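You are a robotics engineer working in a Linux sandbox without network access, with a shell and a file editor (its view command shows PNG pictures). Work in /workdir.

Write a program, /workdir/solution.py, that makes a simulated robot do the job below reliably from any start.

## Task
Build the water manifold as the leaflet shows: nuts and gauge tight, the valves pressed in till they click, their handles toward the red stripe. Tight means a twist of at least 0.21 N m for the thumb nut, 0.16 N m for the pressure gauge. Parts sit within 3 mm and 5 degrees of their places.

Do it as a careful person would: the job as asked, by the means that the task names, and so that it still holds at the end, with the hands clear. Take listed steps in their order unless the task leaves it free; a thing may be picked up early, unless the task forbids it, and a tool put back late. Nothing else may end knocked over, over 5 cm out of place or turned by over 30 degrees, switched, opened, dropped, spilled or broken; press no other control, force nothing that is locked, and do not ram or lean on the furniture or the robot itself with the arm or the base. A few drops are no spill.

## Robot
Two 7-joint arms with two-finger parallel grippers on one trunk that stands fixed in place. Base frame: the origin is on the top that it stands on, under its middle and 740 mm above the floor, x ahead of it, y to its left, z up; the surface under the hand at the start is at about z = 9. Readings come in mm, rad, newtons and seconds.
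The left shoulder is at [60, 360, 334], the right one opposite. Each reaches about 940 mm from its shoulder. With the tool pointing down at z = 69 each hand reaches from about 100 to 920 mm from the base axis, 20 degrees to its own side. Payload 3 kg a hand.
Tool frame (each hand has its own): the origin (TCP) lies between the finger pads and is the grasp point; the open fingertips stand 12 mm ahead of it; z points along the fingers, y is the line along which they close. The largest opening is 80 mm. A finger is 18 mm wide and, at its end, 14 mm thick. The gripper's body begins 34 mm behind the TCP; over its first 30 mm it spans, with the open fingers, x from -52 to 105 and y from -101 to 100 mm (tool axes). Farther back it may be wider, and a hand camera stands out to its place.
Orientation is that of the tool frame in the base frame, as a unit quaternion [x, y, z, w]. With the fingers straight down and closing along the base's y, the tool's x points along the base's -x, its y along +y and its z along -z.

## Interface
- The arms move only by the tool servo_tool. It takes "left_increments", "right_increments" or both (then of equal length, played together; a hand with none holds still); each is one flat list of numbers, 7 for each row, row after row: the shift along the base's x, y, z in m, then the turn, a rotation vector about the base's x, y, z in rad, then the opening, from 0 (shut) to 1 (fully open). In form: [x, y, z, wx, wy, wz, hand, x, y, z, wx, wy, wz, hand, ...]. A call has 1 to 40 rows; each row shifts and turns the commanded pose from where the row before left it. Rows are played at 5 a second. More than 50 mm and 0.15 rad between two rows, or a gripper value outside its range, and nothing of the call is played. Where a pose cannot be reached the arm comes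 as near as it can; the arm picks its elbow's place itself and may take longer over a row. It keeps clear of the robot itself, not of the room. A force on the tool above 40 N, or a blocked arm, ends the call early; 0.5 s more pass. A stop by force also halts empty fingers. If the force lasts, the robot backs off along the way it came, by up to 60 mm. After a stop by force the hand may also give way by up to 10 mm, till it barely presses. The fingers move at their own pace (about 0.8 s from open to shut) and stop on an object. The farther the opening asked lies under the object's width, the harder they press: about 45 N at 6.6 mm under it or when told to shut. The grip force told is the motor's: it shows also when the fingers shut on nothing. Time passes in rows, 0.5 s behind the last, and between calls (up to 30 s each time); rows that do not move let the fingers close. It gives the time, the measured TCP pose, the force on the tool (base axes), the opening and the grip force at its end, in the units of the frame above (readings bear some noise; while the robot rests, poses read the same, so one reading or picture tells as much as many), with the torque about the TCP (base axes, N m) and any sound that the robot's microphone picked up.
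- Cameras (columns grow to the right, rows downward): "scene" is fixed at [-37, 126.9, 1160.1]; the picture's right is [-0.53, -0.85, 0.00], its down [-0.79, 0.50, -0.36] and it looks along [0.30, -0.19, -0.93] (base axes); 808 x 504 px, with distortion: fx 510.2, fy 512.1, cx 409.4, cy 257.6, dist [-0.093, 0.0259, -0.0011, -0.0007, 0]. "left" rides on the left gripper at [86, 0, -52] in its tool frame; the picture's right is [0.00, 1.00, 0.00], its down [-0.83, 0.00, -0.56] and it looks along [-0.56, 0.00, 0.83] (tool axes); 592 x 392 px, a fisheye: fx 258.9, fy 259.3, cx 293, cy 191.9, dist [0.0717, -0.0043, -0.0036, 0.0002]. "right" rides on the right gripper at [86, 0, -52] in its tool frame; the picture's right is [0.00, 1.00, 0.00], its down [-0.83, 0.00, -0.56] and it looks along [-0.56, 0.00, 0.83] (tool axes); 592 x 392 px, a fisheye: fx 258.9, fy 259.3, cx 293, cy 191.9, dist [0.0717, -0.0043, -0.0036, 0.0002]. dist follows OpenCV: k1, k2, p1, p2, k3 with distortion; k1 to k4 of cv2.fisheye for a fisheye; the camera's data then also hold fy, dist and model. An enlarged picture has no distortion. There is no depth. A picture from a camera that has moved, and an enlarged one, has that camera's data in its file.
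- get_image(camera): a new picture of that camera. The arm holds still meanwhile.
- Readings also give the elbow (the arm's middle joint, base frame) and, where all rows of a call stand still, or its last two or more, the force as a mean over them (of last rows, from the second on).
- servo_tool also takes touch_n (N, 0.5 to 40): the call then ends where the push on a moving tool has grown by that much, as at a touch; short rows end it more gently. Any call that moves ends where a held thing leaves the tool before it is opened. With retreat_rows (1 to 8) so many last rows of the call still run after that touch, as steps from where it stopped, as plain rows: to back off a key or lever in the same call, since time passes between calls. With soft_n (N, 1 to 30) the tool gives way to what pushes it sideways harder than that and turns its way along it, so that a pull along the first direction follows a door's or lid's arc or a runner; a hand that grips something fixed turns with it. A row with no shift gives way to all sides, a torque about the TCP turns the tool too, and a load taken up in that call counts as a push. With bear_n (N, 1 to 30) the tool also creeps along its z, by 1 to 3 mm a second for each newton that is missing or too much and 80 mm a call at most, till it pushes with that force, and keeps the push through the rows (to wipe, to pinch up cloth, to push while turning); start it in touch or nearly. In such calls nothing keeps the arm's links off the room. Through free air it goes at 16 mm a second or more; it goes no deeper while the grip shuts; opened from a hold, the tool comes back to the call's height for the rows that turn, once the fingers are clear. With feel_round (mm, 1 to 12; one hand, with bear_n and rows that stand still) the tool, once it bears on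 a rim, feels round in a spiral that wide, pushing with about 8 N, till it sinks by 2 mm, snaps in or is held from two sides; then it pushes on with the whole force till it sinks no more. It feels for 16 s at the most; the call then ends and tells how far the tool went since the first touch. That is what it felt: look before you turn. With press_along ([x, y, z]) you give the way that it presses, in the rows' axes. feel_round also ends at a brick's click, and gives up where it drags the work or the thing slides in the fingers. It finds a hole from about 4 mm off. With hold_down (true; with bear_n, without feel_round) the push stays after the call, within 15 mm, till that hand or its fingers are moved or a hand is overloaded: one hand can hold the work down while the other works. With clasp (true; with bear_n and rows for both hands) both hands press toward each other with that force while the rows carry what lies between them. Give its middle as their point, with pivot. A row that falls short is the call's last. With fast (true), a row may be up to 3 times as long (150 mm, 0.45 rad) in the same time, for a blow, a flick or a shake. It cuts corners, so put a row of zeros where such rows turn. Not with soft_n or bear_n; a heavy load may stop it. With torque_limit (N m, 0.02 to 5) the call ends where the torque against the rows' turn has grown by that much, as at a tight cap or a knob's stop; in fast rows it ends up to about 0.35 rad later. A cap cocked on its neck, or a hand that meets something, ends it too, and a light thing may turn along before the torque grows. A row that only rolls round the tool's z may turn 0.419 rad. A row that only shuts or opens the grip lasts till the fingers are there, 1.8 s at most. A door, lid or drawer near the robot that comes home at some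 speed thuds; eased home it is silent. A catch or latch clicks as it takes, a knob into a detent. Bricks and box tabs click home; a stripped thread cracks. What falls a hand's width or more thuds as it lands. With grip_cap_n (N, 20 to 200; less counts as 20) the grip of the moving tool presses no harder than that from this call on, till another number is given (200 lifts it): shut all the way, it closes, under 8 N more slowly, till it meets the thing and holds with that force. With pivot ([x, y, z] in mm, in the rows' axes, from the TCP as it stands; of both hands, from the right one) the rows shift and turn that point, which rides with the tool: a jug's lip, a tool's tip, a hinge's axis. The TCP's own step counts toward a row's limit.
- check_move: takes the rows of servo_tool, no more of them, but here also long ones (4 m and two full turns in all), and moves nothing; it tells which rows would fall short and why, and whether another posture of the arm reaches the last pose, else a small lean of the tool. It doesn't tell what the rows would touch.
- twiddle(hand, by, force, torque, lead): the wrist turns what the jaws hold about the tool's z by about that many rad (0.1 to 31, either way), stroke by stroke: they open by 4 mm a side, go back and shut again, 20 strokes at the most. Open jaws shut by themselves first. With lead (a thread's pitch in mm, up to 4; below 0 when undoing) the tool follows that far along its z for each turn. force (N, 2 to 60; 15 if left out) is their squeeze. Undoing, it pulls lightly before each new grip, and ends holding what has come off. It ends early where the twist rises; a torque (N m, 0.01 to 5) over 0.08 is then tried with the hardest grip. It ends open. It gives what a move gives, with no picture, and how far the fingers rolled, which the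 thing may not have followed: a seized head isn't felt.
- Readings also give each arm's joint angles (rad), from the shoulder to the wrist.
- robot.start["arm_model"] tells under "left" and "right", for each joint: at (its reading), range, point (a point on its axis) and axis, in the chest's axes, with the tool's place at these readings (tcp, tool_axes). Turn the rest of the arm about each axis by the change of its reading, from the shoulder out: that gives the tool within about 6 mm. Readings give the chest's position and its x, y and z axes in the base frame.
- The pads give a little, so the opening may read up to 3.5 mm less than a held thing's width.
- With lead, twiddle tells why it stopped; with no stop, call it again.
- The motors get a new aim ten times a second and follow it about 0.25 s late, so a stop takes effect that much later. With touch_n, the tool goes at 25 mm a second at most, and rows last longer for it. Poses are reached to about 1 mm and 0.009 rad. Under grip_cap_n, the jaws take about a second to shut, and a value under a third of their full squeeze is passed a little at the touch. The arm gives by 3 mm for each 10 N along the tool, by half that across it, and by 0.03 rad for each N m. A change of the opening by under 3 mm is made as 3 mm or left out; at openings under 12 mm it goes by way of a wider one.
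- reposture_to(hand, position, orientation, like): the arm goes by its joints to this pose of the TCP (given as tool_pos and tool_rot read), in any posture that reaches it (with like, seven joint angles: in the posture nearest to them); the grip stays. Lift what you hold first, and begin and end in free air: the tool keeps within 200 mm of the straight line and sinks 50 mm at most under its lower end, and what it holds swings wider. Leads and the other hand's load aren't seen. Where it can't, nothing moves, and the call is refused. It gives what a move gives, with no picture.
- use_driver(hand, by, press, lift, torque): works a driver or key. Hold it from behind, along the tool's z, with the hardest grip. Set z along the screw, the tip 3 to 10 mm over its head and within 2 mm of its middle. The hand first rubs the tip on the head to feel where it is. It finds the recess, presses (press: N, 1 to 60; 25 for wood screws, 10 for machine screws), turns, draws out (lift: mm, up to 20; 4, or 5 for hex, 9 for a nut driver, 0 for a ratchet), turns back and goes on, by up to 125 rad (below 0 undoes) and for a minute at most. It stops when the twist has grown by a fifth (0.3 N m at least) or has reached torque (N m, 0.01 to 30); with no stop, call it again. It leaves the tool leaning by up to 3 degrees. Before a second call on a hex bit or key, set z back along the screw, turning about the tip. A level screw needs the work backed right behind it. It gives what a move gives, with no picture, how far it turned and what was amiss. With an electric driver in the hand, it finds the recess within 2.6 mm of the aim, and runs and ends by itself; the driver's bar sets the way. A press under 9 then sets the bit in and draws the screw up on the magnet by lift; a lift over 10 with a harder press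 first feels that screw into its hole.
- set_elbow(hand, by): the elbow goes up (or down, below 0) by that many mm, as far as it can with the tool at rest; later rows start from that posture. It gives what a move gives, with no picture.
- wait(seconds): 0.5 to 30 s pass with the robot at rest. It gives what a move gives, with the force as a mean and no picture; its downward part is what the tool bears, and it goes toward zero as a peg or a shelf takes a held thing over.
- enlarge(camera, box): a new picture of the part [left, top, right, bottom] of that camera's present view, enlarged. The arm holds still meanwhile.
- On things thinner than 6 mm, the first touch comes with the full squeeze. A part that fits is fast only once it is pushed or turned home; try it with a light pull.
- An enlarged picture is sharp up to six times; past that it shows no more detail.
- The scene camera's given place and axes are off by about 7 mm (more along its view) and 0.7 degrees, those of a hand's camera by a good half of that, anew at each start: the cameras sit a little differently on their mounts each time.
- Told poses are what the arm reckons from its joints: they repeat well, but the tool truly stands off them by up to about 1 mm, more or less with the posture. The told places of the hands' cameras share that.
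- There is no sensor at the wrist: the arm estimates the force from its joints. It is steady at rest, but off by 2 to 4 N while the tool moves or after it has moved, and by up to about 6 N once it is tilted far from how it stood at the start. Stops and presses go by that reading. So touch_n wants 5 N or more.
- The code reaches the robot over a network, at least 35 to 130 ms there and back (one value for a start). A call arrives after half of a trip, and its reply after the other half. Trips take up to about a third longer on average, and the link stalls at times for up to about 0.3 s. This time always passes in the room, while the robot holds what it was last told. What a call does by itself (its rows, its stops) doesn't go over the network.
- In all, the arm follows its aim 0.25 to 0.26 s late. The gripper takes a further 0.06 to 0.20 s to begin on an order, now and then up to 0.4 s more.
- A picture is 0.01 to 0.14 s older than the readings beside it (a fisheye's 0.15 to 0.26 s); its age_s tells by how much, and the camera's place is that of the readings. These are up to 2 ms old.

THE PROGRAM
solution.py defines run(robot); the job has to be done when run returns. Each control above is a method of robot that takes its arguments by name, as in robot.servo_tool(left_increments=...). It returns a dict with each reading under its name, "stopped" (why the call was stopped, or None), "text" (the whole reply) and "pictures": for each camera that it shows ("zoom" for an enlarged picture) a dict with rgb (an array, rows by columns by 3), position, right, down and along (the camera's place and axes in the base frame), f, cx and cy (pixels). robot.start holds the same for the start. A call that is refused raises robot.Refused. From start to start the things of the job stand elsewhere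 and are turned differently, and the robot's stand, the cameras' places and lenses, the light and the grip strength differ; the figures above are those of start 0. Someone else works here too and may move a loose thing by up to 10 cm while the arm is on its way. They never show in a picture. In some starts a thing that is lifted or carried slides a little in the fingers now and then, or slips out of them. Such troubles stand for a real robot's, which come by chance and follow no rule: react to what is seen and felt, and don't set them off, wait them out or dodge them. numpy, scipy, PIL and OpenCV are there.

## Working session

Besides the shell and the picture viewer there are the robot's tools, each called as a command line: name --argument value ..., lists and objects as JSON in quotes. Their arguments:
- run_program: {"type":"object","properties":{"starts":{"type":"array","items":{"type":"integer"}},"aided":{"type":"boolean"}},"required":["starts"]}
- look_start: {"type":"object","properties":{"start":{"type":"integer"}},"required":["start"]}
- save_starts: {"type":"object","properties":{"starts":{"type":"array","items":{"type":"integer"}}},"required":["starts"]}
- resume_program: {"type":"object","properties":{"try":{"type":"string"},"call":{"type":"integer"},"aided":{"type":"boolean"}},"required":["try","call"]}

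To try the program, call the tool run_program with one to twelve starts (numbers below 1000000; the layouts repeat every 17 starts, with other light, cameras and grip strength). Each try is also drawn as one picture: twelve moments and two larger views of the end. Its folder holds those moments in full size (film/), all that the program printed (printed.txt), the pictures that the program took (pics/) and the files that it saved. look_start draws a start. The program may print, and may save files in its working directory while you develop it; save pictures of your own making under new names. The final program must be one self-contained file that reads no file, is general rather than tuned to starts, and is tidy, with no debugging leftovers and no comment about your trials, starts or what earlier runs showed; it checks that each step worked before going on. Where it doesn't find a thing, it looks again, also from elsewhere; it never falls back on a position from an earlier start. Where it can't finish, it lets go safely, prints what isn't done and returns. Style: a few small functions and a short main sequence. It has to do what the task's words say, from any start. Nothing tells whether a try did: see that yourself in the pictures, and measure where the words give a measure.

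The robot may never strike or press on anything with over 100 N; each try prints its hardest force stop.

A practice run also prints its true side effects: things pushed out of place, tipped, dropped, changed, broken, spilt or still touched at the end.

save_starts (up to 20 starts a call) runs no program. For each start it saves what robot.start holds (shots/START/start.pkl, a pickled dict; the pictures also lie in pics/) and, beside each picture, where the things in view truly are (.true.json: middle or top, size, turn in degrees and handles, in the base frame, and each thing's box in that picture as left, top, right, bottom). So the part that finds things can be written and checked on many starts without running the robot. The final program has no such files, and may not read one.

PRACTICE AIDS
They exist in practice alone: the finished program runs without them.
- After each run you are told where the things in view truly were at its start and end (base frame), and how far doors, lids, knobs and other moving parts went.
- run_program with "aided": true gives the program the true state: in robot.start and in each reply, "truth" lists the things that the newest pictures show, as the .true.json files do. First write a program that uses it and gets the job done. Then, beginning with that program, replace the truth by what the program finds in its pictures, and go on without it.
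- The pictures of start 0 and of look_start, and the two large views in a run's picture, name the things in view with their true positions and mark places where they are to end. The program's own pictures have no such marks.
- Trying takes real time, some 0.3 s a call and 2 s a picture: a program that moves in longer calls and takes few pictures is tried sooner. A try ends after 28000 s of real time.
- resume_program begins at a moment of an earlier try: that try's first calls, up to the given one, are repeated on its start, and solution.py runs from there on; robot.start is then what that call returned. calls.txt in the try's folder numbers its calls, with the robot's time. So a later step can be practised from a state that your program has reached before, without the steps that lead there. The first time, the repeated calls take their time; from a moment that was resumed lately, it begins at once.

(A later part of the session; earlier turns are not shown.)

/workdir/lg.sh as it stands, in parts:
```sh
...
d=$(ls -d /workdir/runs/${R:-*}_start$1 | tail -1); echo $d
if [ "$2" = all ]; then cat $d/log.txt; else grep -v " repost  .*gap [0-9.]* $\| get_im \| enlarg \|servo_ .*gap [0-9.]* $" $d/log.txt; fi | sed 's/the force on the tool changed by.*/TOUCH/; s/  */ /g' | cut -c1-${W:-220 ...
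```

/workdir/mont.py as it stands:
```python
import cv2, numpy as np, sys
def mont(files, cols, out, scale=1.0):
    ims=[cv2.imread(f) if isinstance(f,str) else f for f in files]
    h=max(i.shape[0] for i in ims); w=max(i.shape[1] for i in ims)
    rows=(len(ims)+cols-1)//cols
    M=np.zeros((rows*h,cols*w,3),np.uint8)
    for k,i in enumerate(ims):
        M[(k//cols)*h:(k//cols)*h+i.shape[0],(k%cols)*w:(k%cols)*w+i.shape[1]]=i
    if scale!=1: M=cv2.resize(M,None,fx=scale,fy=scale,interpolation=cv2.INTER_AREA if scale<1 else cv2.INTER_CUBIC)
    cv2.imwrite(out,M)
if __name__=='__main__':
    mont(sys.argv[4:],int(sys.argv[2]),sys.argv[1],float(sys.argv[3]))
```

```bash
cd /workdir && a=$(grep -n "SAVED s8" runs/024_start0/log.txt | cut -d: -f1); b=$(grep -n "SAVED s9" runs/024_start0/log.txt | cut -d: -f1); sed -n "${a},${b}p" runs/024_start0/log.txt | grep -v " get_im \| enlarg \| repost " | sed 's/the force on the tool changed by.*/TOUCH/; s/  */ /g' | cut -c1-190 | tail -68; grep "END.*valve" runs/024_start0/log.txt
```

```text
491 1287s/1751 L servo_ d=[0. 0. 0.] [436.2 75.7 195.4] F [-1.3 -1.3 0.6] gap 20.9 
492 1288s/1753 R servo_ d=[0. 0. 0.] [434.7 48.2 170.3] F [ 2.8 3. -0.4] gap 47.6 
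493 1290s/1755 R servo_ d=[ -5.45 -45.98 38.16] [429.2 1.5 209.5] F [ 1.8 1.2 -1.5] gap 47.6 
 # hold blue valve [ 0.59 -0.17 0.04] [-0. 0.19 -0.01] q 0.73 ERR [0.3 0.5 0.4] tilt 42/42
 # hold blue valve [ 0.02 0.18 -0.2 ] [ 0. 0.07 -0.02] q 0.69 ERR [-0. -0.4 0.6] tilt 0/0
 # aim [-0.47 -0.47 -0. ] q 0.83
502 1306s/1778 L servo_ {'touch_n': 8} d=[ 0.02 -0.24 -23.93] [385.7 -53.2 147.9] F [ 0. -1.9 0.5] gap 20.9 
 # hold blue valve [ 0.38 -0.14 0.01] [0. 0.15 0. ] q 0.72 ERR [-0. -0.6 1.2] tilt 0/0
 # aim [-0.42 -0.53 0.02] q 0.86
505 1308s/1783 L servo_ {'touch_n': 8} d=[ 0.02 -0.15 -7.49] [385.6 -53.5 140.7] F [-1.5 -0.5 -0.6] gap 20.9 
506 1310s/1787 L servo_ {'touch_n': 6} d=[ 0.12 0.05 -13.99] [385.8 -53.8 133.5] F [-1.2 -1.3 1.3] gap 20.9 stopped in row 6 (left hand): TOUCH
 # left [ 0.08 -0.35 10.79]
507 1326s/1825 L servo_ {'bear_n': 8, 'feel_round': 3, 'press_along': [0, 0, -1]} d=[0. 0. 0.] [385.3 -55.4 123.6] F [-1.3 -1.1 0.7] gap 20.7 the left tool went since the first touch: [-0.5,
 # left after feeling [-0.42 -1.95 0.89]
508 1330s/1833 L servo_ {'touch_n': 30} d=[ 0.42 1.95 -15.89] [385.7 -55.3 122.9] F [-3.3 0.4 0.7] gap 20.9 stopped in row 17 (left hand): TOUCH
 # left [-0.02 -1.85 0.19]
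509 1334s/1841 L servo_ {'touch_n': 37} d=[ 0.02 1.85 -15.19] [386.1 -54.8 122.6] F [-8.5 8.8 31.9] gap 20.9 
 # left [ 0.38 -1.35 -0.11]
510 1336s/1844 L servo_ d=[0. 0. 0.] [385.8 -54.3 122.7] F [-2. -0.7 -0.5] gap 27.8 
511 1337s/1846 L servo_ d=[-0.38 -0.03 60. ] [384.8 -53.7 167.8] F [-1.3 -0.6 -0.4] gap 27.8 
 # sits blue valve [-0.38 -0.97 0.66] [0.12 0.02 2.93] q 0.74 ERR [ 0.1 -0.5 0.3] tilt 0/1
 # TROUBLE the blue valve does not sit in its place
 # search blue valve [379.2 -55.23 91.26] [-0. -0. 1.] score 0.70 ERR [ 0.2 -0.2 0.3] tilt 0/1
 # pick blue valve left 35 [ 0. 0. 44.] [ 0. 0. -1.] [ 0. 0. -1.]
524 1360s/1872 L servo_ d=[0. 0. 0.] [218.3 171. 622.3] F [-1. -1.2 -0.1] gap 35.0 
 # last look [-0.27 -0.14 0.29] [ 0. -0. 1.72] q 0.87 ERR [-0.1 -0.5 0.6] tilt 0/1
529 1369s/1880 L servo_ {'touch_n': 8} d=[ -0.08 0.18 -39.86] [384.6 -55. 121.3] F [-1. -1.6 0.1] gap 35.0 
530 1371s/1881 L servo_ {'touch_n': 8} d=[ 0.08 -0.14 -19.26] [384.7 -55.7 102.7] F [-0.6 -0.8 -0.9] gap 35.0 
531 1372s/1884 L servo_ d=[0. 0. 0.] [384.6 -55.2 102.6] F [-0.2 -0.5 0.3] gap 23.2 
532 1373s/1887 L servo_ {'touch_n': 15} d=[ 0. 0. 15.] [384.7 -55.1 105.5] F [-0.4 0.8 1.9] gap 23.2 stopped in row 4 (left hand): TOUCH
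533 1375s/1889 L servo_ d=[0. 0. 0.] [384.7 -55.1 104.1] F [ 0.2 -0.5 -1.8] gap 29.2 
534 1377s/1890 L servo_ d=[-0.24 -0.13 60. ] [384.7 -54.9 163.9] F [-0.8 0.5 -1.6] gap 29.2 
 # TROUBLE the blue valve is stuck
 # search blue valve [379.29 -54.72 94.51] [-0. -0. 1.] score 0.93 ERR [0.3 0.3 0.5] tilt 0/1
 # pick blue valve left 35 [ 0. 0. 44.] [ 0. 0. -1.] [ 0. 0. -1.]
541 1389s/1906 L servo_ d=[0. 0. 0.] [392.7 -11.9 239.9] F [-1.9 -0.9 0.7] gap 35.2 
 # last look [-0.03 -0.8 0.12] [ 0. -0. 2.31] q 0.86 ERR [ 0.3 -0.8 0.6] tilt 0/1
545 1394s/1911 L servo_ {'touch_n': 8} d=[ 0.23 -0.2 -40.17] [385. -54.3 124. ] F [-1.5 0.1 0.8] gap 35.2 
546 1396s/1912 L servo_ {'touch_n': 8} d=[ -0. -0.96 -18.87] [385.2 -55.5 105.6] F [0.6 0. 0.2] gap 35.2 
547 1397s/1915 L servo_ d=[0. 0. 0.] [385.2 -55.5 105.6] F [1. 0.2 0.6] gap 23.5 
548 1399s/1918 L servo_ {'touch_n': 15} d=[ 0. 0. 15.] [384.9 -55.3 107.7] F [-0.6 0.8 3.5] gap 23.5 stopped in row 3 (left hand): TOUCH
549 1400s/1921 L servo_ d=[0. 0. 0.] [384.9 -55.3 107.6] F [ 0.4 -0.8 -0.9] gap 29.4 
550 1402s/1922 L servo_ d=[-0.46 -0.38 60. ] [384.4 -55.7 166.1] F [-1.3 -2. -1.9] gap 29.4 
 # TROUBLE the blue valve is stuck
 # search blue valve [379.28 -54.83 96.7 ] [-0.01 -0.01 1. ] score 1.05 ERR [0.3 1.2 1.7] tilt 1/1
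 # pick blue valve left 35 [ 0. 0. 44.] [ 0. 0. -1.] [ 0.01 0.01 -1. ]
557 1414s/1937 L servo_ d=[0. 0. 0.] [382.4 -11. 242.6] F [-2.3 -1. -0.5] gap 35.4 
 # last look [ 0.1 -1.15 0.01] [ 0. -0. 1.55] q 0.88 ERR [ 0.4 -0.1 1.7] tilt 1/1
561 1420s/1943 L servo_ {'touch_n': 8} d=[ 0.71 -0.85 -39.57] [384.8 -55.6 127.8] F [-0.5 -1.4 0. ] gap 35.4 
562 1422s/1944 L servo_ {'touch_n': 8} d=[ 0.26 -0.02 -20.57] [385.8 -55.7 107.2] F [-0.6 -1.2 -0.9] gap 35.4 
563 1423s/1947 L servo_ d=[0. 0. 0.] [385.8 -55.6 107.2] F [-1.1 -1.3 -0.4] gap 23.5 
564 1424s/1950 L servo_ {'touch_n': 15} d=[ 0. 0. 15.] [385.7 -56. 122.6] F [-0.2 -1.8 -1.6] gap 23.5 heard: pop
565 1427s/1956 L servo_ {'touch_n': 20} d=[-0.34 0.07 51.2 ] [385.9 -55.8 174. ] F [-0.7 0.1 -2.3] gap 23.5 
 # hold blue valve [ 0.24 -0.29 -0.08] [ 0.03 0.08 -0.02] q 0.69 ERR [ 0.8 -0.2 1.3] tilt 1/2
 # hold blue valve [ 0.37 -0.26 0.37] [ 0.02 -0. -0.02] q 0.63 ERR [ 1. -0.2 0.6] tilt 0/2
 # aim [0.69 0.28 0.03] q 0.80
571 1432s/1966 L servo_ {'touch_n': 8} d=[ 0.14 0.34 -23.94] [385.4 -54.2 126.2] F [-2.2 -1.2 -1.2] gap 23.5 
 # hold blue valve [ 0.3 -0.08 -0.05] [ 0.02 0.05 -0. ] q 0.77 ERR [0.7 0.5 0.8] tilt 0/2
 # aim [0.71 0.14 0.1 ] q 0.66
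574 1435s/1973 L servo_ {'touch_n': 8} d=[ 0.4 -0.47 -7.03] [385.9 -54.6 119.1] F [-1.1 -0.4 -1.4] gap 23.5 
575 1437s/1979 L servo_ {'touch_n': 6} d=[ -0.1 0.03 -13.63] [386.3 -55.1 108.3] F [-0.5 -0.4 0. ] gap 23.5 stopped in row 7 (left hand): TOUCH
 # left [ 0.5 -0.53 6.83]
576 1442s/1990 L servo_ {'touch_n': 30} d=[ -0.5 0.53 -21.83] [386.1 -55.3 102.5] F [-1. -0.7 0.3] gap 23.5 heard: snap | stopped in row 19 (left hand): TOUCH
 # left [ 0.3 -0.73 1.03]
577 1443s/1991 L servo_ d=[0. 0. 0.] [386. -54.1 102.2] F [-0.1 -0.8 -0.5] gap 30.4 
578 1445s/1993 L servo_ d=[-0.36 -0.36 60. ] [385.3 -54.7 162.3] F [-1.4 0. -0.5] gap 30.4 
 # sits blue valve [ 0.11 -0.69 0.39] [ 0.62 -0.26 0.48] q 0.68 ERR [ 0.4 -0.2 0. ] tilt 1/1
SAVED s9 call 584
  # END hot outlet valve [-50.  -21.5  91. ] -90.0 1
  # END hot outlet valve [-50.1  35.5  91.1] -90.0 0
  # END hot outlet valve [-50.2  91.5  91.1] -90.0 0
  # END cold outlet valve [38.9 34.7 91.1] -91.0 0
  # END cold outlet valve [38.8 90.7 90.1] -90.0 0
  # END cold outlet valve [ 39.  -21.3  91. ] -90.0 0
```

```bash
cd /workdir && grep -h -o "heard: [a-z ,]*" runs/024_*/log.txt | sort | uniq -c; grep -h "^507 " runs/024_start0/log.txt | cut -c150-600; a=$(grep -n "SAVED s8" runs/024_start10/log.txt | cut -d: -f1); sed -n "${a},\$p" runs/024_start10/log.txt | grep -v " get_im \| enlarg " | sed 's/the force on the tool changed by.*/TOUCH/; s/  */ /g' | cut -c1-200 | head -90
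```

```text
      2 heard: pop
      1 heard: snap
     38 heard: snap 
ft tool went since the first touch: [-0.5, -2.1, -8.5] | heard: snap | stopped in row 3 (left hand): it sank and bears again, or is held from two sides; the commanded pose is now the measured onesed: -e expression #1, char 1: unknown command: ','
```

```bash
cd /workdir && grep -n "SAVED\|TROUBLE" runs/024_start10/log.txt | cut -c1-150 | tail -24; a=$(grep -n "SAVED s7" runs/024_start10/log.txt | cut -d: -f1); sed -n "${a},\$p" runs/024_start10/log.txt | grep -v " get_im \| enlarg " | sed 's/the force on the tool changed by.*/TOUCH/; s/  */ /g' | cut -c1-200 | awk '/# aim/{f=1} f' | head -60
```

```text
83:  # TROUBLE the blue bar has slipped out
143:SAVED s1 call 137
164:  # TROUBLE reposture_to was refused: it found no way there; nothing moved
167:  # TROUBLE reposture_to was refused: it found no way there; nothing moved
193:  # TROUBLE reposture_to was refused: it found no way there; nothing moved
197:  # TROUBLE reposture_to was refused: it found no way there; nothing moved
226:  # TROUBLE reposture_to was refused: it found no way there; nothing moved
230:  # TROUBLE reposture_to was refused: it found no way there; nothing moved
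259:  # TROUBLE reposture_to was refused: it found no way there; nothing moved
289:SAVED s2 call 263
328:SAVED s3 call 299
343:  # TROUBLE the strap has been moved
388:SAVED s4 call 355
444:SAVED s5 call 402
497:SAVED s6 call 447
548:SAVED s7 call 492
614:  # TROUBLE the blue valve does not sit in its place
693:  # TROUBLE the right arm stopped on its way: None
719:  # TROUBLE the blue valve has slipped out
792:  # TROUBLE the right arm stopped on its way: None
877:  # TROUBLE the blue valve has slid in the fingers
915:  # TROUBLE the right arm stopped on its way: None
1006:  # TROUBLE the right arm stopped on its way: None
1010:  # TROUBLE the right arm stopped on its way: None
 # aim [ 0.2 -1.68 0.26] q 0.41
534 1514s/2362 R servo_ {'touch_n': 8} d=[ 0.19 -1.87 -24.63] [385. 302.1 145.2] F [-0.3 0.5 2.5] gap 20.8 
 # hold blue valve [-0.2 0.18 0.01] [-0.01 -0.12 0.02] q 0.77 ERR [ 1.3 -0.1 1.7] tilt 1/1
 # aim [ 0.27 -1.58 0.24] q 0.44
537 1516s/2368 R servo_ {'touch_n': 8} d=[ 0.42 0.6 -7.15] [385.9 303. 137.4] F [0.7 0.5 1.6] gap 20.8 
538 1518s/2372 R servo_ {'touch_n': 6} d=[ -0.48 -0.2 -13.15] [386.2 302.4 130.3] F [ 0.9 0.6 -1.9] gap 20.8 stopped in row 6 (right hand): TOUCH
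 # left [ 0.78 -0.4 10.05]
539 1534s/2408 R servo_ {'bear_n': 8, 'feel_round': 3, 'press_along': [0, 0, -1]} d=[0. 0. 0.] [385.5 303.1 122.6] F [0.2 0.4 0.6] gap 21.1 the right tool went since the first touch: [-0.5, 0.3, -5.6]
 # left after feeling [0.08 0.3 2.35]
540 1538s/2417 R servo_ {'touch_n': 30} d=[ -0.08 -0.3 -17.35] [386. 303.1 122. ] F [-0.3 -0.1 1.3] gap 21.1 stopped in row 18 (right hand): TOUCH
 # left [0.58 0.3 1.75]
541 1542s/2426 R servo_ {'touch_n': 37} d=[ -0.58 -0.3 -16.75] [386.1 303.5 121.9] F [ -5.5 -13.4 30.8] gap 21.1 
 # left [0.68 0.7 1.65]
542 1544s/2429 R servo_ d=[0. 0. 0.] [385.9 303.3 121.9] F [0.1 0.8 0.5] gap 28.1 
543 1546s/2431 R servo_ d=[ 1.92 0.36 59.97] [387.3 303.1 165.2] F [-0.7 0.6 0.5] gap 28.1 
546 1550s/2435 R repost [ 365.6 -103.7 397.6] F [-1.9 4.3 0. ] gap 28.1 
547 1552s/2437 L repost [386.8 263.9 207.4] F [ 1.7 -0.1 1.1] gap 47.6 
 # sits blue valve [ 0.01 -0.36 1.79] [-0.12 -0.48 0.4 ] q 0.66 ERR [0.1 0.7 0.1] tilt 1/2
 # TROUBLE the blue valve does not sit in its place
550 1555s/2440 L repost [395.4 270.2 238.7] F [ 1.3 -1.3 -0.1] gap 47.6 
553 1558s/2444 L repost [309.8 412.7 460.4] F [ 0.8 -1. 0.5] gap 47.6 
554 1560s/2445 L repost [292. 275.8 622.3] F [ 0.6 0.9 -0.2] gap 47.6 
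555 1562s/2447 R repost [396.6 261.9 236.9] F [-0.4 2.4 0.9] gap 28.1 
 # search blue valve [380.06 303.04 91.02] [0.01 0.01 1. ] score 0.46 ERR [0.1 0. 0. ] tilt 1/2
558 1567s/2454 L repost [306.7 360.5 622.3] F [ 0.5 -2. 1. ] gap 47.6 
559 1570s/2456 R repost [344.2 272.9 247.7] F [2. 0.1 0.9] gap 28.1 
562 1575s/2461 R repost [476.1 255.9 228.8] F [-1.2 0.5 1.8] gap 28.1 
 # search blue valve [413.58 314.81 51.15] [0. 0. 1.] score 0.32 ERR [ 33.6 11.8 -39.8] tilt 0/2
565 1581s/2467 R repost [ 324.1 -233.2 295.9] F [-1.4 3.2 -1.5] gap 28.1 
568 1584s/2471 R repost [ 589.5 -223.2 296.1] F [-2.7 1.8 0.9] gap 28.1 
571 1587s/2474 R repost [541.9 76.5 296.1] F [-2.6 0.6 -1.4] gap 28.1 
574 1590s/2477 R repost [269.4 80.9 296.2] F [ 0.2 -0.3 0.5] gap 28.1 
577 1592s/2479 L repost [302.7 316.9 622.4] F [2.3 1.1 0.5] gap 47.6 
578 1594s/2481 R repost [373.8 194. 277.1] F [-2. 0.4 0.9] gap 28.1 
579 1596s/2483 R repost [261.3 304. 298.7] F [-1.8 0.6 1.8] gap 28.1 
582 1599s/2486 R repost [248.5 251.4 279.3] F [-2.1 2.8 0.2] gap 28.1 
583 1602s/2488 R repost [409.2 55.6 314.3] F [-0.4 0.9 -0.1] gap 28.1 
584 1604s/2490 R repost [196.3 15.8 397.6] F [-0.1 0.4 0.8] gap 28.1 
585 1606s/2492 L repost [386. 262.5 446.1] F [-0.4 0.3 1.9] gap 47.6 
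586 1608s/2494 L repost [348.6 314.6 319. ] F [ 1.2 -1.6 2.4] gap 47.6 
587 1610s/2495 L repost [590.9 282.2 295.8] F [-0.8 -1.6 0.9] gap 47.6 
590 1612s/2497 R repost [196.5 14.9 397.8] F [0.3 1.1 1. ] gap 28.1 
591 1614s/2499 L repost [585.8 578.2 295.4] F [ 0.9 -1.5 0.1] gap 47.6 
594 1617s/2502 L repost [339.5 616.1 296.3] F [ 2.3 -0.7 2.3] gap 47.6 
597 1622s/2509 R repost [ 421.3 -138.8 147.1] F [-1.1 0.8 -0.2] gap 28.1 
598 1624s/2511 R repost [647.3 -87.3 160.4] F [-3.6 -0.3 0.3] gap 28.1 
601 1628s/2515 R repost [ 434.9 -222.7 398. ] F [-0.7 2.5 0.1] gap 28.1 
602 1631s/2518 L repost [384.8 55.1 176.5] F [ 0.8 -1.5 0.1] gap 47.6 
603 1633s/2519 L repost [634.2 -82.5 158.7] F [ 1.4 -0.5 -0.3] gap 47.6 
 # search blue valve [ 651.29 -123.24 12.3 ] [0. 1. 0.] score 1.54 ERR [ 0.3 -0.2 0.3] tilt 90/91
 # pick blue valve left 27 [0. 4. 4.5] [ 0. -1. 0.] [ 0. 0. -1.]
606 1639s/2527 L servo_ d=[0. 0. 0.] [634. -82.4 158.8] F [ 0.9 0.1 -0.1] gap 27.6 
607 1640s/2529 L repost [634.5 -99.2 76.2] F [ 0.7 -0.4 0.8] gap 27.6 
 # last look [ 0.84 0.84 -0.44] [0. 0. 0.42] q 0.87 ERR [ 1.3 0.7 -0.1] tilt 90/91
610 1644s/2532 L servo_ {'touch_n': 8} d=[ 0.82 0.98 -40.55] [635.2 -97.3 35.1] F [ 1.6 -0.6 2.6] gap 27.6 
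611 1645s/2533 L servo_ {'touch_n': 8} d=[ 0.02 -0.81 -19.25] [635.7 -98.3 16.7] F [ 0.6 -0.8 2.9] gap 27.6 
612 1647s/2535 L servo_ d=[0. 0. 0.] [635.6 -98.3 16.8] F [ 0.5 -0.7 3.7] gap 14.3 
613 1648s/2537 L servo_ {'touch_n': 15} d=[ 0. 0. 15.] [635.5 -98. 31.5] F [ 0.7 -0.5 -2.5] gap 14.3 
614 1651s/2540 L servo_ {'touch_n': 20} d=[ 0.03 -0.12 51.21] [635.6 -98.4 82.6] F [ 1.1 -1.1 -0.8] gap 14.3 
 # hold blue valve [-0.02 -0.01 -0.02] [-0. 0.17 0.02] q 0.86 ERR [ 0.8 0.7 -0.5] tilt 90/91
```

```bash
cd /workdir && grep -v " get_im \| enlarg \| repost " runs/024_start11/log.txt | sed 's/the force on the tool changed by.*/TOUCH/; s/  */ /g' | cut -c1-210 | awk '/# pick/{f=1} f' | head -62
```

```text
 # pick blue bar left 41 [ 0. 8. 20.] [ 0. -0.26 -0.97] [ 0. -0.26 -0.97]
71 138s/299 L servo_ d=[0. 0. 0.] [519.3 646.1 225.6] F [ 1.7 -0.1 -2.2] gap 40.9 
 # last look [2.17 0.36 0.14] [ 0. 0. -0.02] q 0.39 ERR [ 1. -0.6 -0.2] tilt 0/0
75 147s/305 L servo_ {'touch_n': 8} d=[ 1.41 -10.05 -38.47] [530.4 562.3 39.7] F [ 0.8 -0.9 -0.4] gap 40.9 
76 149s/306 L servo_ {'touch_n': 8} d=[ 0.63 -4.54 -19.68] [530.9 558.2 20.4] F [-0.8 -0.1 -1.2] gap 40.9 
77 150s/307 L servo_ d=[0. 0. 0.] [530.8 558.2 20.5] F [-0.9 -0.2 -0.7] gap 30.1 
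78 151s/308 L servo_ {'touch_n': 15} d=[ 0. 0. 15.] [530.6 557.4 35.1] F [-0.8 -0.4 -2.7] gap 30.1 
79 155s/313 L servo_ {'touch_n': 20} d=[-0.1 10.77 84.23] [530.7 569.1 119.9] F [ 0. -1.8 -3.2] gap 30.1 
 # hold blue bar [-0.08 -0.64 -0.02] [-0. 0.02 -0.09] q 0.42 ERR [ 0.3 -0.6 -0. ] tilt 0/0
 # slid? [ 3.78 -2.19 -4.35] [-0.01 1.08 -0.28] q 0.80 score 0.62 ERR [ 1.8 -2.8 4.9] tilt 1/0
 # meet 29 [ 0. -20. 20.] [0. 0.26 0.97] [[ -0.11 -0.95 0.29]
 [ 426.49 -142.05 249.86]]
82 163s/328 R servo_ d=[0. 0. 0.] [ 325. -313.5 497. ] F [ 0.2 0.9 -1.2] gap 40.9 
 # hold blue bar [ 0.03 0.33 -0.02] [-0.03 -0.01 -0.02] q 0.54 ERR [2.9 4.2 0.9] tilt 94/93
 # slid? [0.51 0.9 2.83] [-0.12 2.92 -0.27] q 0.66 score 0.48 ERR [1.8 1. 1.3] tilt 96/93
 # hold blue bar [ 0.06 -0.21 -0.02] [-0.01 0.03 0.04] q 0.71 ERR [ 1.8 -2.9 4.9] tilt 0/1
 # aim [-1.49 -0.37 0.67] q 0.45
96 198s/407 L servo_ {'touch_n': 8} d=[ -1.65 -0.95 -55.29] [382.9 318.9 71.5] F [ 1.4 -1.3 -1.4] gap 30.1 
 # hold blue bar [ 0.08 -0.18 0.01] [-0.01 0. 0.02] q 0.76 ERR [ 2. -2.3 4.3] tilt 0/1
 # aim [-3.57 0.08 0.37] q 0.34
99 200s/412 L servo_ {'touch_n': 8} d=[-3. 1.87 -8. ] [380.7 321.2 64.3] F [3.8 0.5 1.1] gap 30.1 
100 202s/413 L servo_ {'touch_n': 6} d=[ -0.9 -0.43 -25.3 ] [380.3 320.7 63.9] F [ 0.7 -1. -1.8] gap 30.1 stopped in row 3 (left hand): TOUCH
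 # left [ 0.5 -0.07 21.9 ]
101 205s/419 L servo_ {'bear_n': 8, 'feel_round': 3, 'press_along': [0, 0, -1]} d=[0. 0. 0.] [384.1 320.2 54.6] F [ 0.2 -0.5 -2.6] gap 30.1 the left tool went since the first touch: [3.6, -1.1, -9.0] | stopped 
 # left after feeling [ 4.3 -0.57 12.6 ]
102 209s/424 L servo_ {'touch_n': 15} d=[ 0. 0. 83.64] [384.7 320.1 137.7] F [ 0.6 -0.5 -4. ] gap 30.1 
 # TROUBLE the blue bar does not go in
103 210s/426 L servo_ d=[0. 0. 0.] [384.6 319.9 137.5] F [ 0.6 -0.5 -4. ] gap 30.1 
 # hold blue bar [ 0.14 0.05 -0.31] [-0. 0.19 0.05] q 0.74 ERR [ 1.8 -2.5 5.2] tilt 0/1
 # aim [-1.5 -0.37 0.6 ] q 0.37
107 216s/435 L servo_ {'touch_n': 8} d=[ -1.69 -0.37 -55.67] [382.2 320.5 69.8] F [ 0.8 -1.2 -3.6] gap 30.1 
 # hold blue bar [ 0.1 0.01 -0.11] [-0.01 0.07 0.07] q 0.84 ERR [ 2.4 -2.8 5. ] tilt 0/0
 # aim [0.18 0.13 0.32] q 0.14
110 218s/440 L servo_ {'touch_n': 8} d=[ 1.39 0.37 -6.76] [383.8 321.5 62.6] F [ 0.3 -1.9 -2.8] gap 30.1 
111 220s/442 L servo_ {'touch_n': 6} d=[ -0.21 -0.63 -24.06] [383.8 321.2 57.1] F [ 0.1 0. -2.4] gap 30.1 stopped in row 6 (left hand): TOUCH
 # left [ 0.21 0.33 15.56]
112 226s/452 L servo_ {'bear_n': 8, 'feel_round': 3, 'press_along': [0, 0, -1]} d=[0. 0. 0.] [384.7 317.9 46.7] F [ 0.1 -1.5 -3.1] gap 30.1 the left tool went since the first touch: [0.8, -2.6, -8.9] | stopped 
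 # left after feeling [ 1.11 -2.97 5.16]
113 230s/458 L servo_ {'touch_n': 15} d=[ 0. 0. 83.64] [384.8 318.4 130.1] F [ 0.6 0.3 -1.4] gap 30.1 
 # TROUBLE the blue bar does not go in
114 231s/459 L servo_ d=[0. 0. 0.] [384.8 318.3 129.9] F [ 0.6 0.2 -1.5] gap 30.1 
116 241s/479 L servo_ {'touch_n': 6} d=[ 0. 0. -98.64] [519.3 561. 20.1] F [ 0.6 -2.1 -1.1] gap 30.1 stopped in row 29 (left hand): TOUCH
117 243s/480 L servo_ d=[0. 0. 0.] [518.3 560.8 20.1] F [ 0.2 -1.3 -1.5] gap 42.0 
118 244s/481 L servo_ d=[ 0.1 14.07 58.33] [518.2 574.7 78.4] F [-0.5 0.1 -0.1] gap 42.0 
 # search red bar [199.95 581.87 22.67] [ 0. -0. 1.] score 1.70 ERR [-3.1 2.9 -0.3] tilt 0/0
 # search blue bar [517.32 563.56 22.65] [-0. -0. 1.] score 1.40 ERR [-0.7 -1.4 -0.4] tilt 0/0
 # pick blue bar left 41 [ 0. 8. 20.] [ 0. 0. -1.] [-0. -0. -1.]
125 257s/501 L servo_ d=[0. 0. 0.] [484.7 640.3 230.3] F [ 0. 0. -1.4] gap 42.0 
 # last look [ 0.03 0.89 -0.59] [ 0. -0. 0.6] q 0.39 ERR [-0.8 -0.6 -0.9] tilt 0/0
129 262s/505 L servo_ {'touch_n': 8} d=[ -0.36 0.75 -40.41] [517.1 559.7 39.9] F [ 1.6 0.2 -1.8] gap 42.0 
130 264s/507 L servo_ {'touch_n': 8} d=[ 0.13 0.15 -20.61] [517.2 560. 18.5] F [-0.7 -1.5 -0.9] gap 42.0 
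131 266s/508 L servo_ d=[0. 0. 0.] [517.1 560. 18.7] F [-0.4 -1.1 -0.5] gap 30.1 
132 267s/510 L servo_ {'touch_n': 15} d=[ 0. 0. 15.] [517.4 560. 33.9] F [ 0.7 -1.3 -2.6] gap 30.1 
133 271s/515 L servo_ {'touch_n': 20} d=[ 0. 0. 85.64] [517.4 559.8 119.4] F [ 0.4 -0.5 -1.5] gap 30.1 
 # hold blue bar [-0.04 -0.22 -0.01] [-0. 0.03 -0.07] q 0.27 ERR [ 0.2 -0.8 -0.8] tilt 0/0
 # slid? [ 4.29 -2.09 -5.33] [-0.03 0.57 -0.44] q 0.76 score 0.58 ERR [-1.8 3.3 4.6] tilt 0/0
 # meet 29 [ 0. 36. 20.] [ 0. -0.26 0.97] [[ -0.16 -0.99 -0.01]
 [395.88 44.8 196.58]]
136 278s/540 R servo_ d=[0. 0. 0.] [ 433.2 -194.8 296.3] F [-1.1 0.5 0.1] gap 40.9 
 # hold blue bar [-0.06 0.41 -0.06] [-0.03 0.03 0.08] q 0.50 ERR [3.9 4.5 0.8] tilt 89/89
 # slid? [-7.44 1.37 4.64] [-0.08 1.05 0.35] q 0.63 score 0.44 ERR [-3.3 1.2 -3.6] tilt 90/89
 # hold blue bar [ 0.08 -0.53 0.12] [-0.01 -0.12 -0.08] q 0.70 ERR [-1.9 3.5 4.1] tilt 0/1
```

```bash
cd /workdir && cat src/find.py && grep "#" runs/024_start11/log.txt | head -24 | cut -c1-170
```

```text
# ---------------------------------------------------------------- finding things


def mask_known(views, things):
    """Let the pictures speak only of what the things do not explain."""
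    for view in views:
        view.maps = colour_maps(view) * ~covered(view, things + view.robot)


def rest_poses(kind, places):
    """The ways a part can lie with its main piece over each of the places."""
    poses = []
    for up in kind.ups:
        tilt = pose(turn=Rotation.align_vectors([Z], [up])[0].as_matrix())
        middle, lowest = apply(tilt, kind.heart), apply(tilt, kind.corners)[:, 2].min()
        poses += [spin(Z, k * np.pi / 12) @ shift(-middle[0], -middle[1], -lowest) @ tilt for k in range(24)]
    return (np.array([pose(place) for place in places])[:, None] @ poses).reshape(-1, 4, 4)


def best_poses(looks, views, poses, slack):
    """The three best matches that differ, from the given beginnings."""
    return looks.distinct(views, looks.climb(views, looks.distinct(views, poses, 14), slack), 3)


def grid(middle, reach, step):
    xs, ys = (np.arange(-r, r + 1, step) for r in reach)
    return np.stack(np.broadcast_arrays(xs[:, None], ys, 0), -1) + np.multiply(middle, (1, 1, 0))


def find_fixture(looks, views, middle, reach):
    """The pose of something large that stands about square to the robot."""
    poses = np.array([pose(place, Z * angle) for place in grid(middle, reach, 20).reshape(-1, 3)
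                      for angle in np.radians(np.arange(-30, 31, 10))])
    T = best_poses(looks, views, poses, LEVEL)[0]
    return T if looks.share(views, T) > 0.2 else None


def likely_places(colour, views, middle, reach):
    """Places about which the pictures show most of a colour; pale things may have brass on them."""
    points, layers = grid(middle, reach, 4), [COLOURS.index(c) for c in (colour, "brass" if colour == "pale" else colour)]
    votes = np.zeros(points.shape[:2])
    for height in (14, 32, 60):
        total, weight = np.zeros((2, *points.shape[:2]))
        for view in views:
            pixels = view.project(points + Z * height)
            value = view.sample(view.maps[..., layers].max(2), pixels) * view.inside(pixels)
            nearness = (300 / norm(points - view.T[:3, 3], axis=2)) ** 4
            total, weight = total + value * nearness, weight + (value != 0) * nearness
        shown = ndimage.gaussian_filter(np.maximum(total / (weight + 0.03), 0), 3.3)
        votes = np.maximum(votes, shown - 0.7 * ndimage.gaussian_filter(shown, 10) - height / 1000)
    peaks = (votes == ndimage.maximum_filter(votes, 7)) & (votes > 0.08)
    return points[peaks][np.argsort(-votes[peaks])]


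def search(kind, views, others, places, *known):
    """The pose of the part of a kind that matches best about one of the places, or None."""
    def judged(T, slack):
        near = sorted(views, key=lambda view: -kind.match([view], T[None])[0][0])[:3]
        T, quality = kind.fit(near, T, others, slack, (5, 3, 2))
        unlikely = 0.2 * (slack is FREE) + max(0, abs(gaps(kind.shape, T, others)[0]) - 3) / 25
        return kind.share(views, T) + quality - unlikely, T

    floors = [(solids[:1], T) for solids, T in others if solids is TABLE or solids is BLOCK or solids is PLATE]
    places = places * [1, 1, 0] + 300 * Z
    places[:, 2] -= first_hit(floors, places, np.tile(-Z, (len(places), 1)))[0]
    poses = best_poses(kind, views, np.array([*rest_poses(kind, places), *known]), LEVEL)
    found = [judged(T, LEVEL) for T in poses]
    if max(score for score, _ in found) < 1.3:
        turns = [pose(turn=R) @ pose(-kind.heart) for R in Rotation.random(500, random_state=2).as_matrix()]
        middles = np.array([pose(apply(poses[0], kind.heart) * [1, 1, 0] + Z * height) for height in (20, 35, 50, 75)])
        found += [judged(T, FREE) for T in best_poses(kind, views, (middles[:, None] @ turns).reshape(-1, 4, 4), FREE)]
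    score, T = max(found, key=lambda pair: pair[0])
    note("search", kind.name, apply(T, kind.centre), T[2, :3], "score %.2f" % score, err(None, kind, T))
    return T if score > 0.68 else None


def find_plate(cell):
    looks = Looks(PLATE, 14)
    for arm, place in zip([*cell.arms, cell.arms[0]], [(340, 40, 0), (340, -200, 0), (340, 300, 0)]):
        view = cell.look(go_look(cell, [arm], place, 420, (0.1,)))
        mask_known([view], cell.fixtures)
        if (T := find_fixture(looks, [view], (330, 30, 0), (140, 440))) is not None:
            cell.plate = Part(Looks(PLATE, 6), looks.fit([view], T, [], LEVEL, (10, 6, 4))[0])
            cell.fixtures += [(PLATE, cell.plate.T), (WALLS, cell.plate.T)]
            cell.unseen.pop()
            return
    raise Trouble("the mounting plate is not to be seen")


def calibrate(cell, arm):
    """Learn from pictures of the plate how the hand's camera sits on its mount, and where the plate is."""
    plate, views = cell.plate, []
    for y, distance, lean in ((0, 330, 0.0), (-70, 240, 0.45), (70, 250, 0.5), (-30, 260, 0.25)):
        def unlike_before(tools, ways):
            return 8 * (1 - ways[:, 2]) + sum(2 * np.maximum(0, tools[:, :3, 0] @ view.tool[:3, 0])
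                                              + 2 * ways @ unit(view.T[:3, 3] - plate.T[:3, 3]) for view in views)

        with contextlib.suppress(Trouble):
            go_look(cell, [arm], apply(plate.T, (0, y, 30)), distance, (lean, lean + 0.3, lean + 0.55), unlike_before)
            views.append(cell.look(arm, apply(plate.T, list(itertools.product((-92, 92), (-150, 150), (18, 60))))))
    if len(views) < 2:
        raise Trouble(f"the {arm.name} camera cannot be brought to the plate")

    def state(x):
        return pose(x[:3] / 3, x[3:6] / 1500), plate.kind.moved(plate.T, LEVEL @ x[6:])

    def misfits(x):
        mount, T = state(x)
        return np.concatenate([misfit(view, found, T, view.told @ mount) for view, found in zip(views, edges)])

    x = np.zeros(12)
    for reach in (12, 7, 4, 2, 1.2):
        edges = [find_edges(view, PLATE, state(x)[1], view.robot, reach, 3) for view in views]
        x = robust_fit(misfits, x, np.concatenate([found[3] for found in edges]), reach)
        for view in views:
            view.T = view.told @ state(x)[0]
    note("calib", arm.name, len(views), x[:3] / 3, np.degrees(x[3:6] / 1500), state(x)[1][:3, 3], np.median(np.abs(misfits(x))))
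    arm.mount, plate.T[:] = state(x)


def overview(cell, offset=(0, 0)):
    """Pictures of the whole bench."""
    views = []
    for x, y in ((-110, -450), (170, -450), (170, -150), (-110, -150), (-110, 150), (170, 150), (170, 450), (-110, 450)):
        with contextlib.suppress(Trouble):
            place = apply(cell.plate.T, (x + offset[0], y + offset[1], 0))
            views.append(cell.look(go_look(cell, cell.arms, place, 380, (0.0, 0.3, 0.55), lambda _, ways: 18 * (1 - ways[:, 2]))))
    return views


def find_parts(cell, views, middle, reach):
    """Seek the parts whose place is not known."""
    mask_known(views, cell.things())
    for part in cell.parts:
        if part.T is None and len(places := likely_places(part.kind.colour, views, middle, reach)[:24]):
            part.T = search(part.kind, views, cell.things(), places)
            for view in views if part.T is not None else []:
                view.maps *= ~covered(view, [(part.kind.shape, part.T)])


def survey(cell):
    """Find the plate, what stands about it, and the parts."""
    find_plate(cell)
    for arm in cell.arms:
        calibrate(cell, arm)
    views = overview(cell)
    mask_known(views, cell.things())
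    for shape, step, place, reach in ((BLOCK, 14, (60, -340, 0), (80, 80)), (LEAFLET, 24, (260, 0, 0), (100, 160))):
        looks = Looks(shape, step)
        if (T := find_fixture(looks, views, apply(cell.plate.T, place), reach)) is None:
            raise Trouble("the parts' block or the leaflet is not to be seen")
        cell.fixtures.append((shape, looks.fit(views, T, cell.things(), LEVEL, (10, 5, 3))[0]))
        note("fixture", (inv(cell.plate.T) @ cell.fixtures[-1][1])[:3, 3], np.degrees(rotvec(cell.fixtures[-1][1])))
    cell.unseen.clear()
    cell.parts = [Part(kinds()[name]) for name, count in COUNTS.items() for _ in range(count)]
    find_parts(cell, views, apply(cell.plate.T, (40, 0, 0)), (340, 720))


COUNTS = {"red bar": 1, "blue bar": 1, "red valve": 3, "blue valve": 3, "strap": 2, "gauge": 1, "nut": 2}
  # calib left 4 [-2.61  5.62  1.01] [-0.69  0.17  0.44] [340.4  312.85  -0.03] 1.2069480734495124
  # calib right 4 [-0.77 -0.09 -5.11] [ 0.12 -0.1  -0.5 ] [340.6  309.89  -0.02] 0.30399002312721235
  # fixture [  63.01 -337.94    0.45] [ 0.02 -0.02 -0.44]
  # fixture [242.    22.02  -0.05] [ 0.   -0.01 -3.95]
  # search red bar [200.74 580.28  22.77] [ 0. -0.  1.] score 1.27 ERR [-2.3  1.3 -0.2] tilt 0/0
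  # search blue bar [530.3  561.3   22.86] [-0. -0.  1.] score 1.14 ERR [ 0.3 -1.7 -0.1] tilt 0/0
  # search red valve [ 285.43 -196.36   12.31] [-0.  1.  0.] score 1.23 ERR [-0.6 -1.4  0.3] tilt 90/91
  # search red valve [167.25  71.56  12.31] [-0.  1. -0.] score 1.08 ERR [-1.8  0.6  0.3] tilt 90/91
  # search red valve [411.51  91.69  33.91] [ 0.1  -0.77  0.63] score 0.86 ERR [-0.5  0.7  5.9] tilt 51/47
  # search blue valve [ 402.25 -210.9    12.17] [-0.  1. -0.] score 1.20 ERR [ 0.2 -0.9  0.2] tilt 90/91
  # search blue valve [ 489.29 -164.87   12.36] [ 0.  1. -0.] score 1.08 ERR [0.3 0.1 0.4] tilt 90/91
  # search blue valve [276.84  98.28  20.95] [0.09 0.99 0.11] score 0.87 ERR [-0.2  1.3  9. ] tilt 84/91
  # search strap [175.58 694.06  15.75] [-0.01  0.08  1.  ] score 1.35 ERR [0.6 1.1 6.7] tilt 5/0
  # search strap [388.21 866.43  14.87] [-0.01 -0.01  1.  ] score 1.19 ERR [ 0.2 -0.6  5.9] tilt 1/0
  # search gauge [ 571.9  -106.14   20.8 ] [0. 0. 1.] score 1.08 ERR [-0.1 -1.1 -0.2] tilt 0/0
  # search nut [486.2  -64.07  36.38] [ 0.12 -0.18  0.97] score 1.09 ERR [ 0.2 -0.1  6.4] tilt 13/0
  # search nut [465.35  10.18  29.63] [-0.  0.  1.] score 1.02 ERR [-0.6 -0.8 -0.4] tilt 0/0
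  # search blue bar [528.83 562.    22.65] [ 0. -0.  1.] score 1.60 ERR [-1.2 -1.  -0.4] tilt 0/0
  # pick blue bar left 41 [ 0.  8. 20.] [ 0.   -0.26 -0.97] [ 0.   -0.26 -0.97]
  # last look [2.17 0.36 0.14] [ 0.    0.   -0.02] q 0.39 ERR [ 1.  -0.6 -0.2] tilt 0/0
  # hold blue bar [-0.08 -0.64 -0.02] [-0.    0.02 -0.09] q 0.42 ERR [ 0.3 -0.6 -0. ] tilt 0/0
  # slid? [ 3.78 -2.19 -4.35] [-0.01  1.08 -0.28] q 0.80 score 0.62 ERR [ 1.8 -2.8  4.9] tilt 1/0
  # meet 29 [  0. -20.  20.] [0.   0.26 0.97] [[  -0.11   -0.95    0.29]
  # hold blue bar [ 0.03  0.33 -0.02] [-0.03 -0.01 -0.02] q 0.54 ERR [2.9 4.2 0.9] tilt 94/93
```

```bash
cd /workdir && cat dev.py | cut -c1-260; git status 2>/dev/null | head -1; diff -r src bak/src_e | head -30
```

```text
import pickle,sys,glob,json,os
for f in ['geom','shapes','view','see','kin','arm','move','find','plan','work','main']:
    if os.path.exists(f'/workdir/src/{f}.py'): exec(compile(open(f'/workdir/src/{f}.py').read(),f,'exec'))
from mont import mont
np.set_printoptions(precision=2,suppress=True,linewidth=160)
def ortho(view,T,xs,ys,res,grid=10):
    """rectified on plane z=0 of T; picture: x up, y left"""
    gx=np.arange(xs[1],xs[0],-res); gy=np.arange(ys[1],ys[0],-res)
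    P=np.stack(np.broadcast_arrays(gx[:,None],gy[None,:],0.),-1)
    im=view.sample(view.rgb,view.project(apply(T,P)))[...,::-1].copy()
    if grid:
        o=im.copy()
        for x in np.arange(np.ceil(xs[0]/grid)*grid,xs[1],grid):
            r=int(round((xs[1]-x)/res)); cv2.line(o,(0,r),(im.shape[1],r),(0,255,0),1); cv2.putText(im,'%d'%x,(0,r),0,.35,(0,0,0))
        for y in np.arange(np.ceil(ys[0]/grid)*grid,ys[1],grid):
            c=int(round((ys[1]-y)/res)); cv2.line(o,(c,0),(c,im.shape[0]),(0,255,0),1); cv2.putText(im,'%d'%y,(c-8,10),0,.3,(0,0,0))
        im=cv2.addWeighted(im,.8,o,.2,0)
    return im
def draw(view,things,others=(),step=1.5,scale=1,im=None):
    if im is None: im=cv2.resize(view.rgb[...,::-1].copy(),None,fx=scale,fy=scale,interpolation=cv2.INTER_CUBIC)
    for k,(shape,T) in enumerate(things):
        p,o,c=visible_outline(view,shape,T,[t for j,t in enumerate(things) if j!=k]+list(others),step)
        if len(p):
            for u in (view.project(apply(T,p))+.5)*scale-.5: cv2.circle(im,(int(u[0]*16),int(u[1]*16)),12,(0,255,0),-1,cv2.LINE_AA,4)
    return im
def loadpic(f):
    p=json.load(open(f[:-4]+'.json')); p['rgb']=cv2.imread(f)[...,::-1].copy(); return p
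def note(*a): print("  #",*a)
def err(*a): return ""
def lastrun(s): return sorted(glob.glob(f'/workdir/runs/*_start{s}'))[-1]
_CELLS={}
class FakeRobot:
    class Refused(Exception):pass
    def __init__(s,st): s.start=st
def lv(run,k):
    """view k of a run, with .robot, .d (logged state), .things"""
    d=pickle.load(open(f'{run}/v{k:03d}.pkl','rb')); s=int(run.split('start')[-1])%17
    if s not in _CELLS: _CELLS[s]=Cell(FakeRobot(pickle.load(open(f'/workdir/shots/{s}/start.pkl','rb'))))
    cell=_CELLS[s]; v=View(d['pic'],d['mount']); v.tool=d['tool']; v.d=d
    v.robot=[(hand_shape(round(d['gap']))[:3],d['tool'])]
    for a,q,g in zip(cell.arms,d['q'],d['gaps']):
        v.robot+=[(BALL,pose(p)) for p in a.chain.links(q[None])[0][:(7 if a.name==d['h'] else 10)]]
        if a.name!=d['h']: v.robot.append((hand_shape(round(g)),a.chain.forward(q[None])[0][0]))
    v.fixed=[(TABLE,np.eye(4)),(POLE,np.eye(4))]+[a.foot for a in cell.arms]+([(PLATE,d['plate']),(WALLS,d['plate'])] if d['plate'] is not None else [])
    v.parts=[(kinds()[n].shape,T) for n,T,p in d['parts'] if T is not None]
    return v
def wire(v,things,im=None,col=(0,255,0),step=2):
    im=v.rgb[...,::-1].copy() if im is None else np.ascontiguousarray(im)
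    for solids,T in things:
        for s in solids:
            p,_=s.outline(apply(inv(T),v.T[:3,3]),step)
            for u in v.project(apply(T,p)):
                if abs(u).max()<2000: cv2.circle(im,(int(u[0]+.5),int(u[1]+.5)),0,col,-1)
    return im
def edgepic(v,shape,T,others=(),reach=1.5,step=2,im=None):
    if im is None: im=v.rgb[...,::-1].copy()
    e=find_edges(v,shape,T,list(others)+v.robot,reach,step)
    for p,w,m in zip(v.project(apply(T,e[0])),e[3],misfit(v,e,T)):
        cv2.circle(im,(int(p[0]*16),int(p[1]*16)),10,(0,255,0) if w>.5 and abs(m)<reach/2 else (255,0,255),-1,cv2.LINE_AA,4)
    return im
def cell_at(run,k,sname='s0'):
    """Cell as at view k of a run"""
    S=pickle.load(open(f'{run}/s0.pkl','rb')); d=pickle.load(open(f'{run}/v{k:03d}.pkl','rb'))
    cell=Cell(FakeRobot(S['start'])); cell.plate=Part(Looks(PLATE,6),d['plate']); cell.unseen.clear()
    cell.fixtures+=[(PLATE,cell.plate.T),(WALLS,cell.plate.T),(BLOCK,S['fix'][0]),(LEAFLET,S['fix'][1])]
    for n,T,pl in d['parts']:
        cell.parts.append(Part(kinds()[n],T)); cell.parts[-1].placed=pl; cell.parts[-1].tries=1
    for a,q,g,m in zip(cell.arms,d['q'],d['gaps'],S['arms']):
        setq(a,q,g); a.mount=m[0]
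        if a.name==d['h'] and d['load']:
            c=[p for p in cell.parts if p.kind.name==d['load'] and not p.placed]
            a.load=c[0] if len(c)==1 else cell.parts[d['li']] if 'li' in d else c[0]; a.hold=d['hold']; a.width=g
    return cell
def setq(a,q,g=None):
    T=a.chain.forward(np.array(q)[None])[0][0]
    a.readings.update({a.name+'_joint angles':list(q),a.name+'_tool_pos':list(T[:3,3]),a.name+'_tool_rot':list(Rotation.from_matrix(T[:3,:3]).as_quat())})
    if g is not None: a.readings[a.name+'_finger_gap']=g
def nviews(run): return len(glob.glob(run+'/v*.pkl'))
def goals_of(cell,step):
    base=next((p for p in cell.parts if p.kind.name==step.base),cell.plate)
    return base.T@step.seat@kinds()[step.name].turns
def tname(cell,solids):
    for n in ('TABLE','POLE','PLATE','WALLS','BLOCK','LEAFLET','FOOT','BALL'):
        if solids is globals()[n]: return n
    return next((k.name for k in kinds().values() if k.shape is solids),'other')
def why(cell,shape,T,things,lim=4):
    out=[]
    for solids,U in things:
        for i,a in enumerate(shape):
            for j,b in enumerate(solids):
                g=gaps([a],T,[([b],U)])[0]
                if g<lim: out.append(f'h{i}-{tname(cell,solids)}{j}:{g:.1f}')
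    return ' '.join(out)
def views_before(run,word):
    """index of the last view before each log line containing word"""
    k=None; out=[]
    for l in open(run+'/log.txt'):
        if ' get_im ' in l or ' enlarg ' in l: k=int(l.split()[-1])
        if word in l and k not in out: out.append(k)
    return out
LOGH=[]
diff -r src/arm.py bak/src_e/arm.py
78c78
<         """Move by the joints to the posture q; with a load, in halves where the whole way is refused."""
---
>         """Move by the joints to the posture q."""
84,86d83
<             if self.load and np.abs(q - self.q).max() > 0.3:
<                 self.swing((self.q + q) / 2)
<                 return self.swing(q)
diff -r src/kin.py bak/src_e/kin.py
48c48
<         """How awkward a posture is: far from rest, near a limit, or with the elbow or the wrist nearly straight."""
---
>         """How awkward a posture is: far from rest, near a limit or nearly stretched."""
51c51
<                 + np.maximum(1.0 - q[..., 3], 0) ** 2 * 20 + np.maximum(0.3 - q[..., 5], 0) * 4)
---
>                 + np.maximum(1.0 - q[..., 3], 0) ** 2 * 20)
diff -r src/move.py bak/src_e/move.py
94,95c94
<                 and norm(places - np.linspace(*places[[0, -1]], len(q)), axis=1).max() < (50 if arm.load else 170)
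<                 and free(q).all())
---
>                 and norm(places - np.linspace(*places[[0, -1]], len(q)), axis=1).max() < 170 and free(q).all())
```

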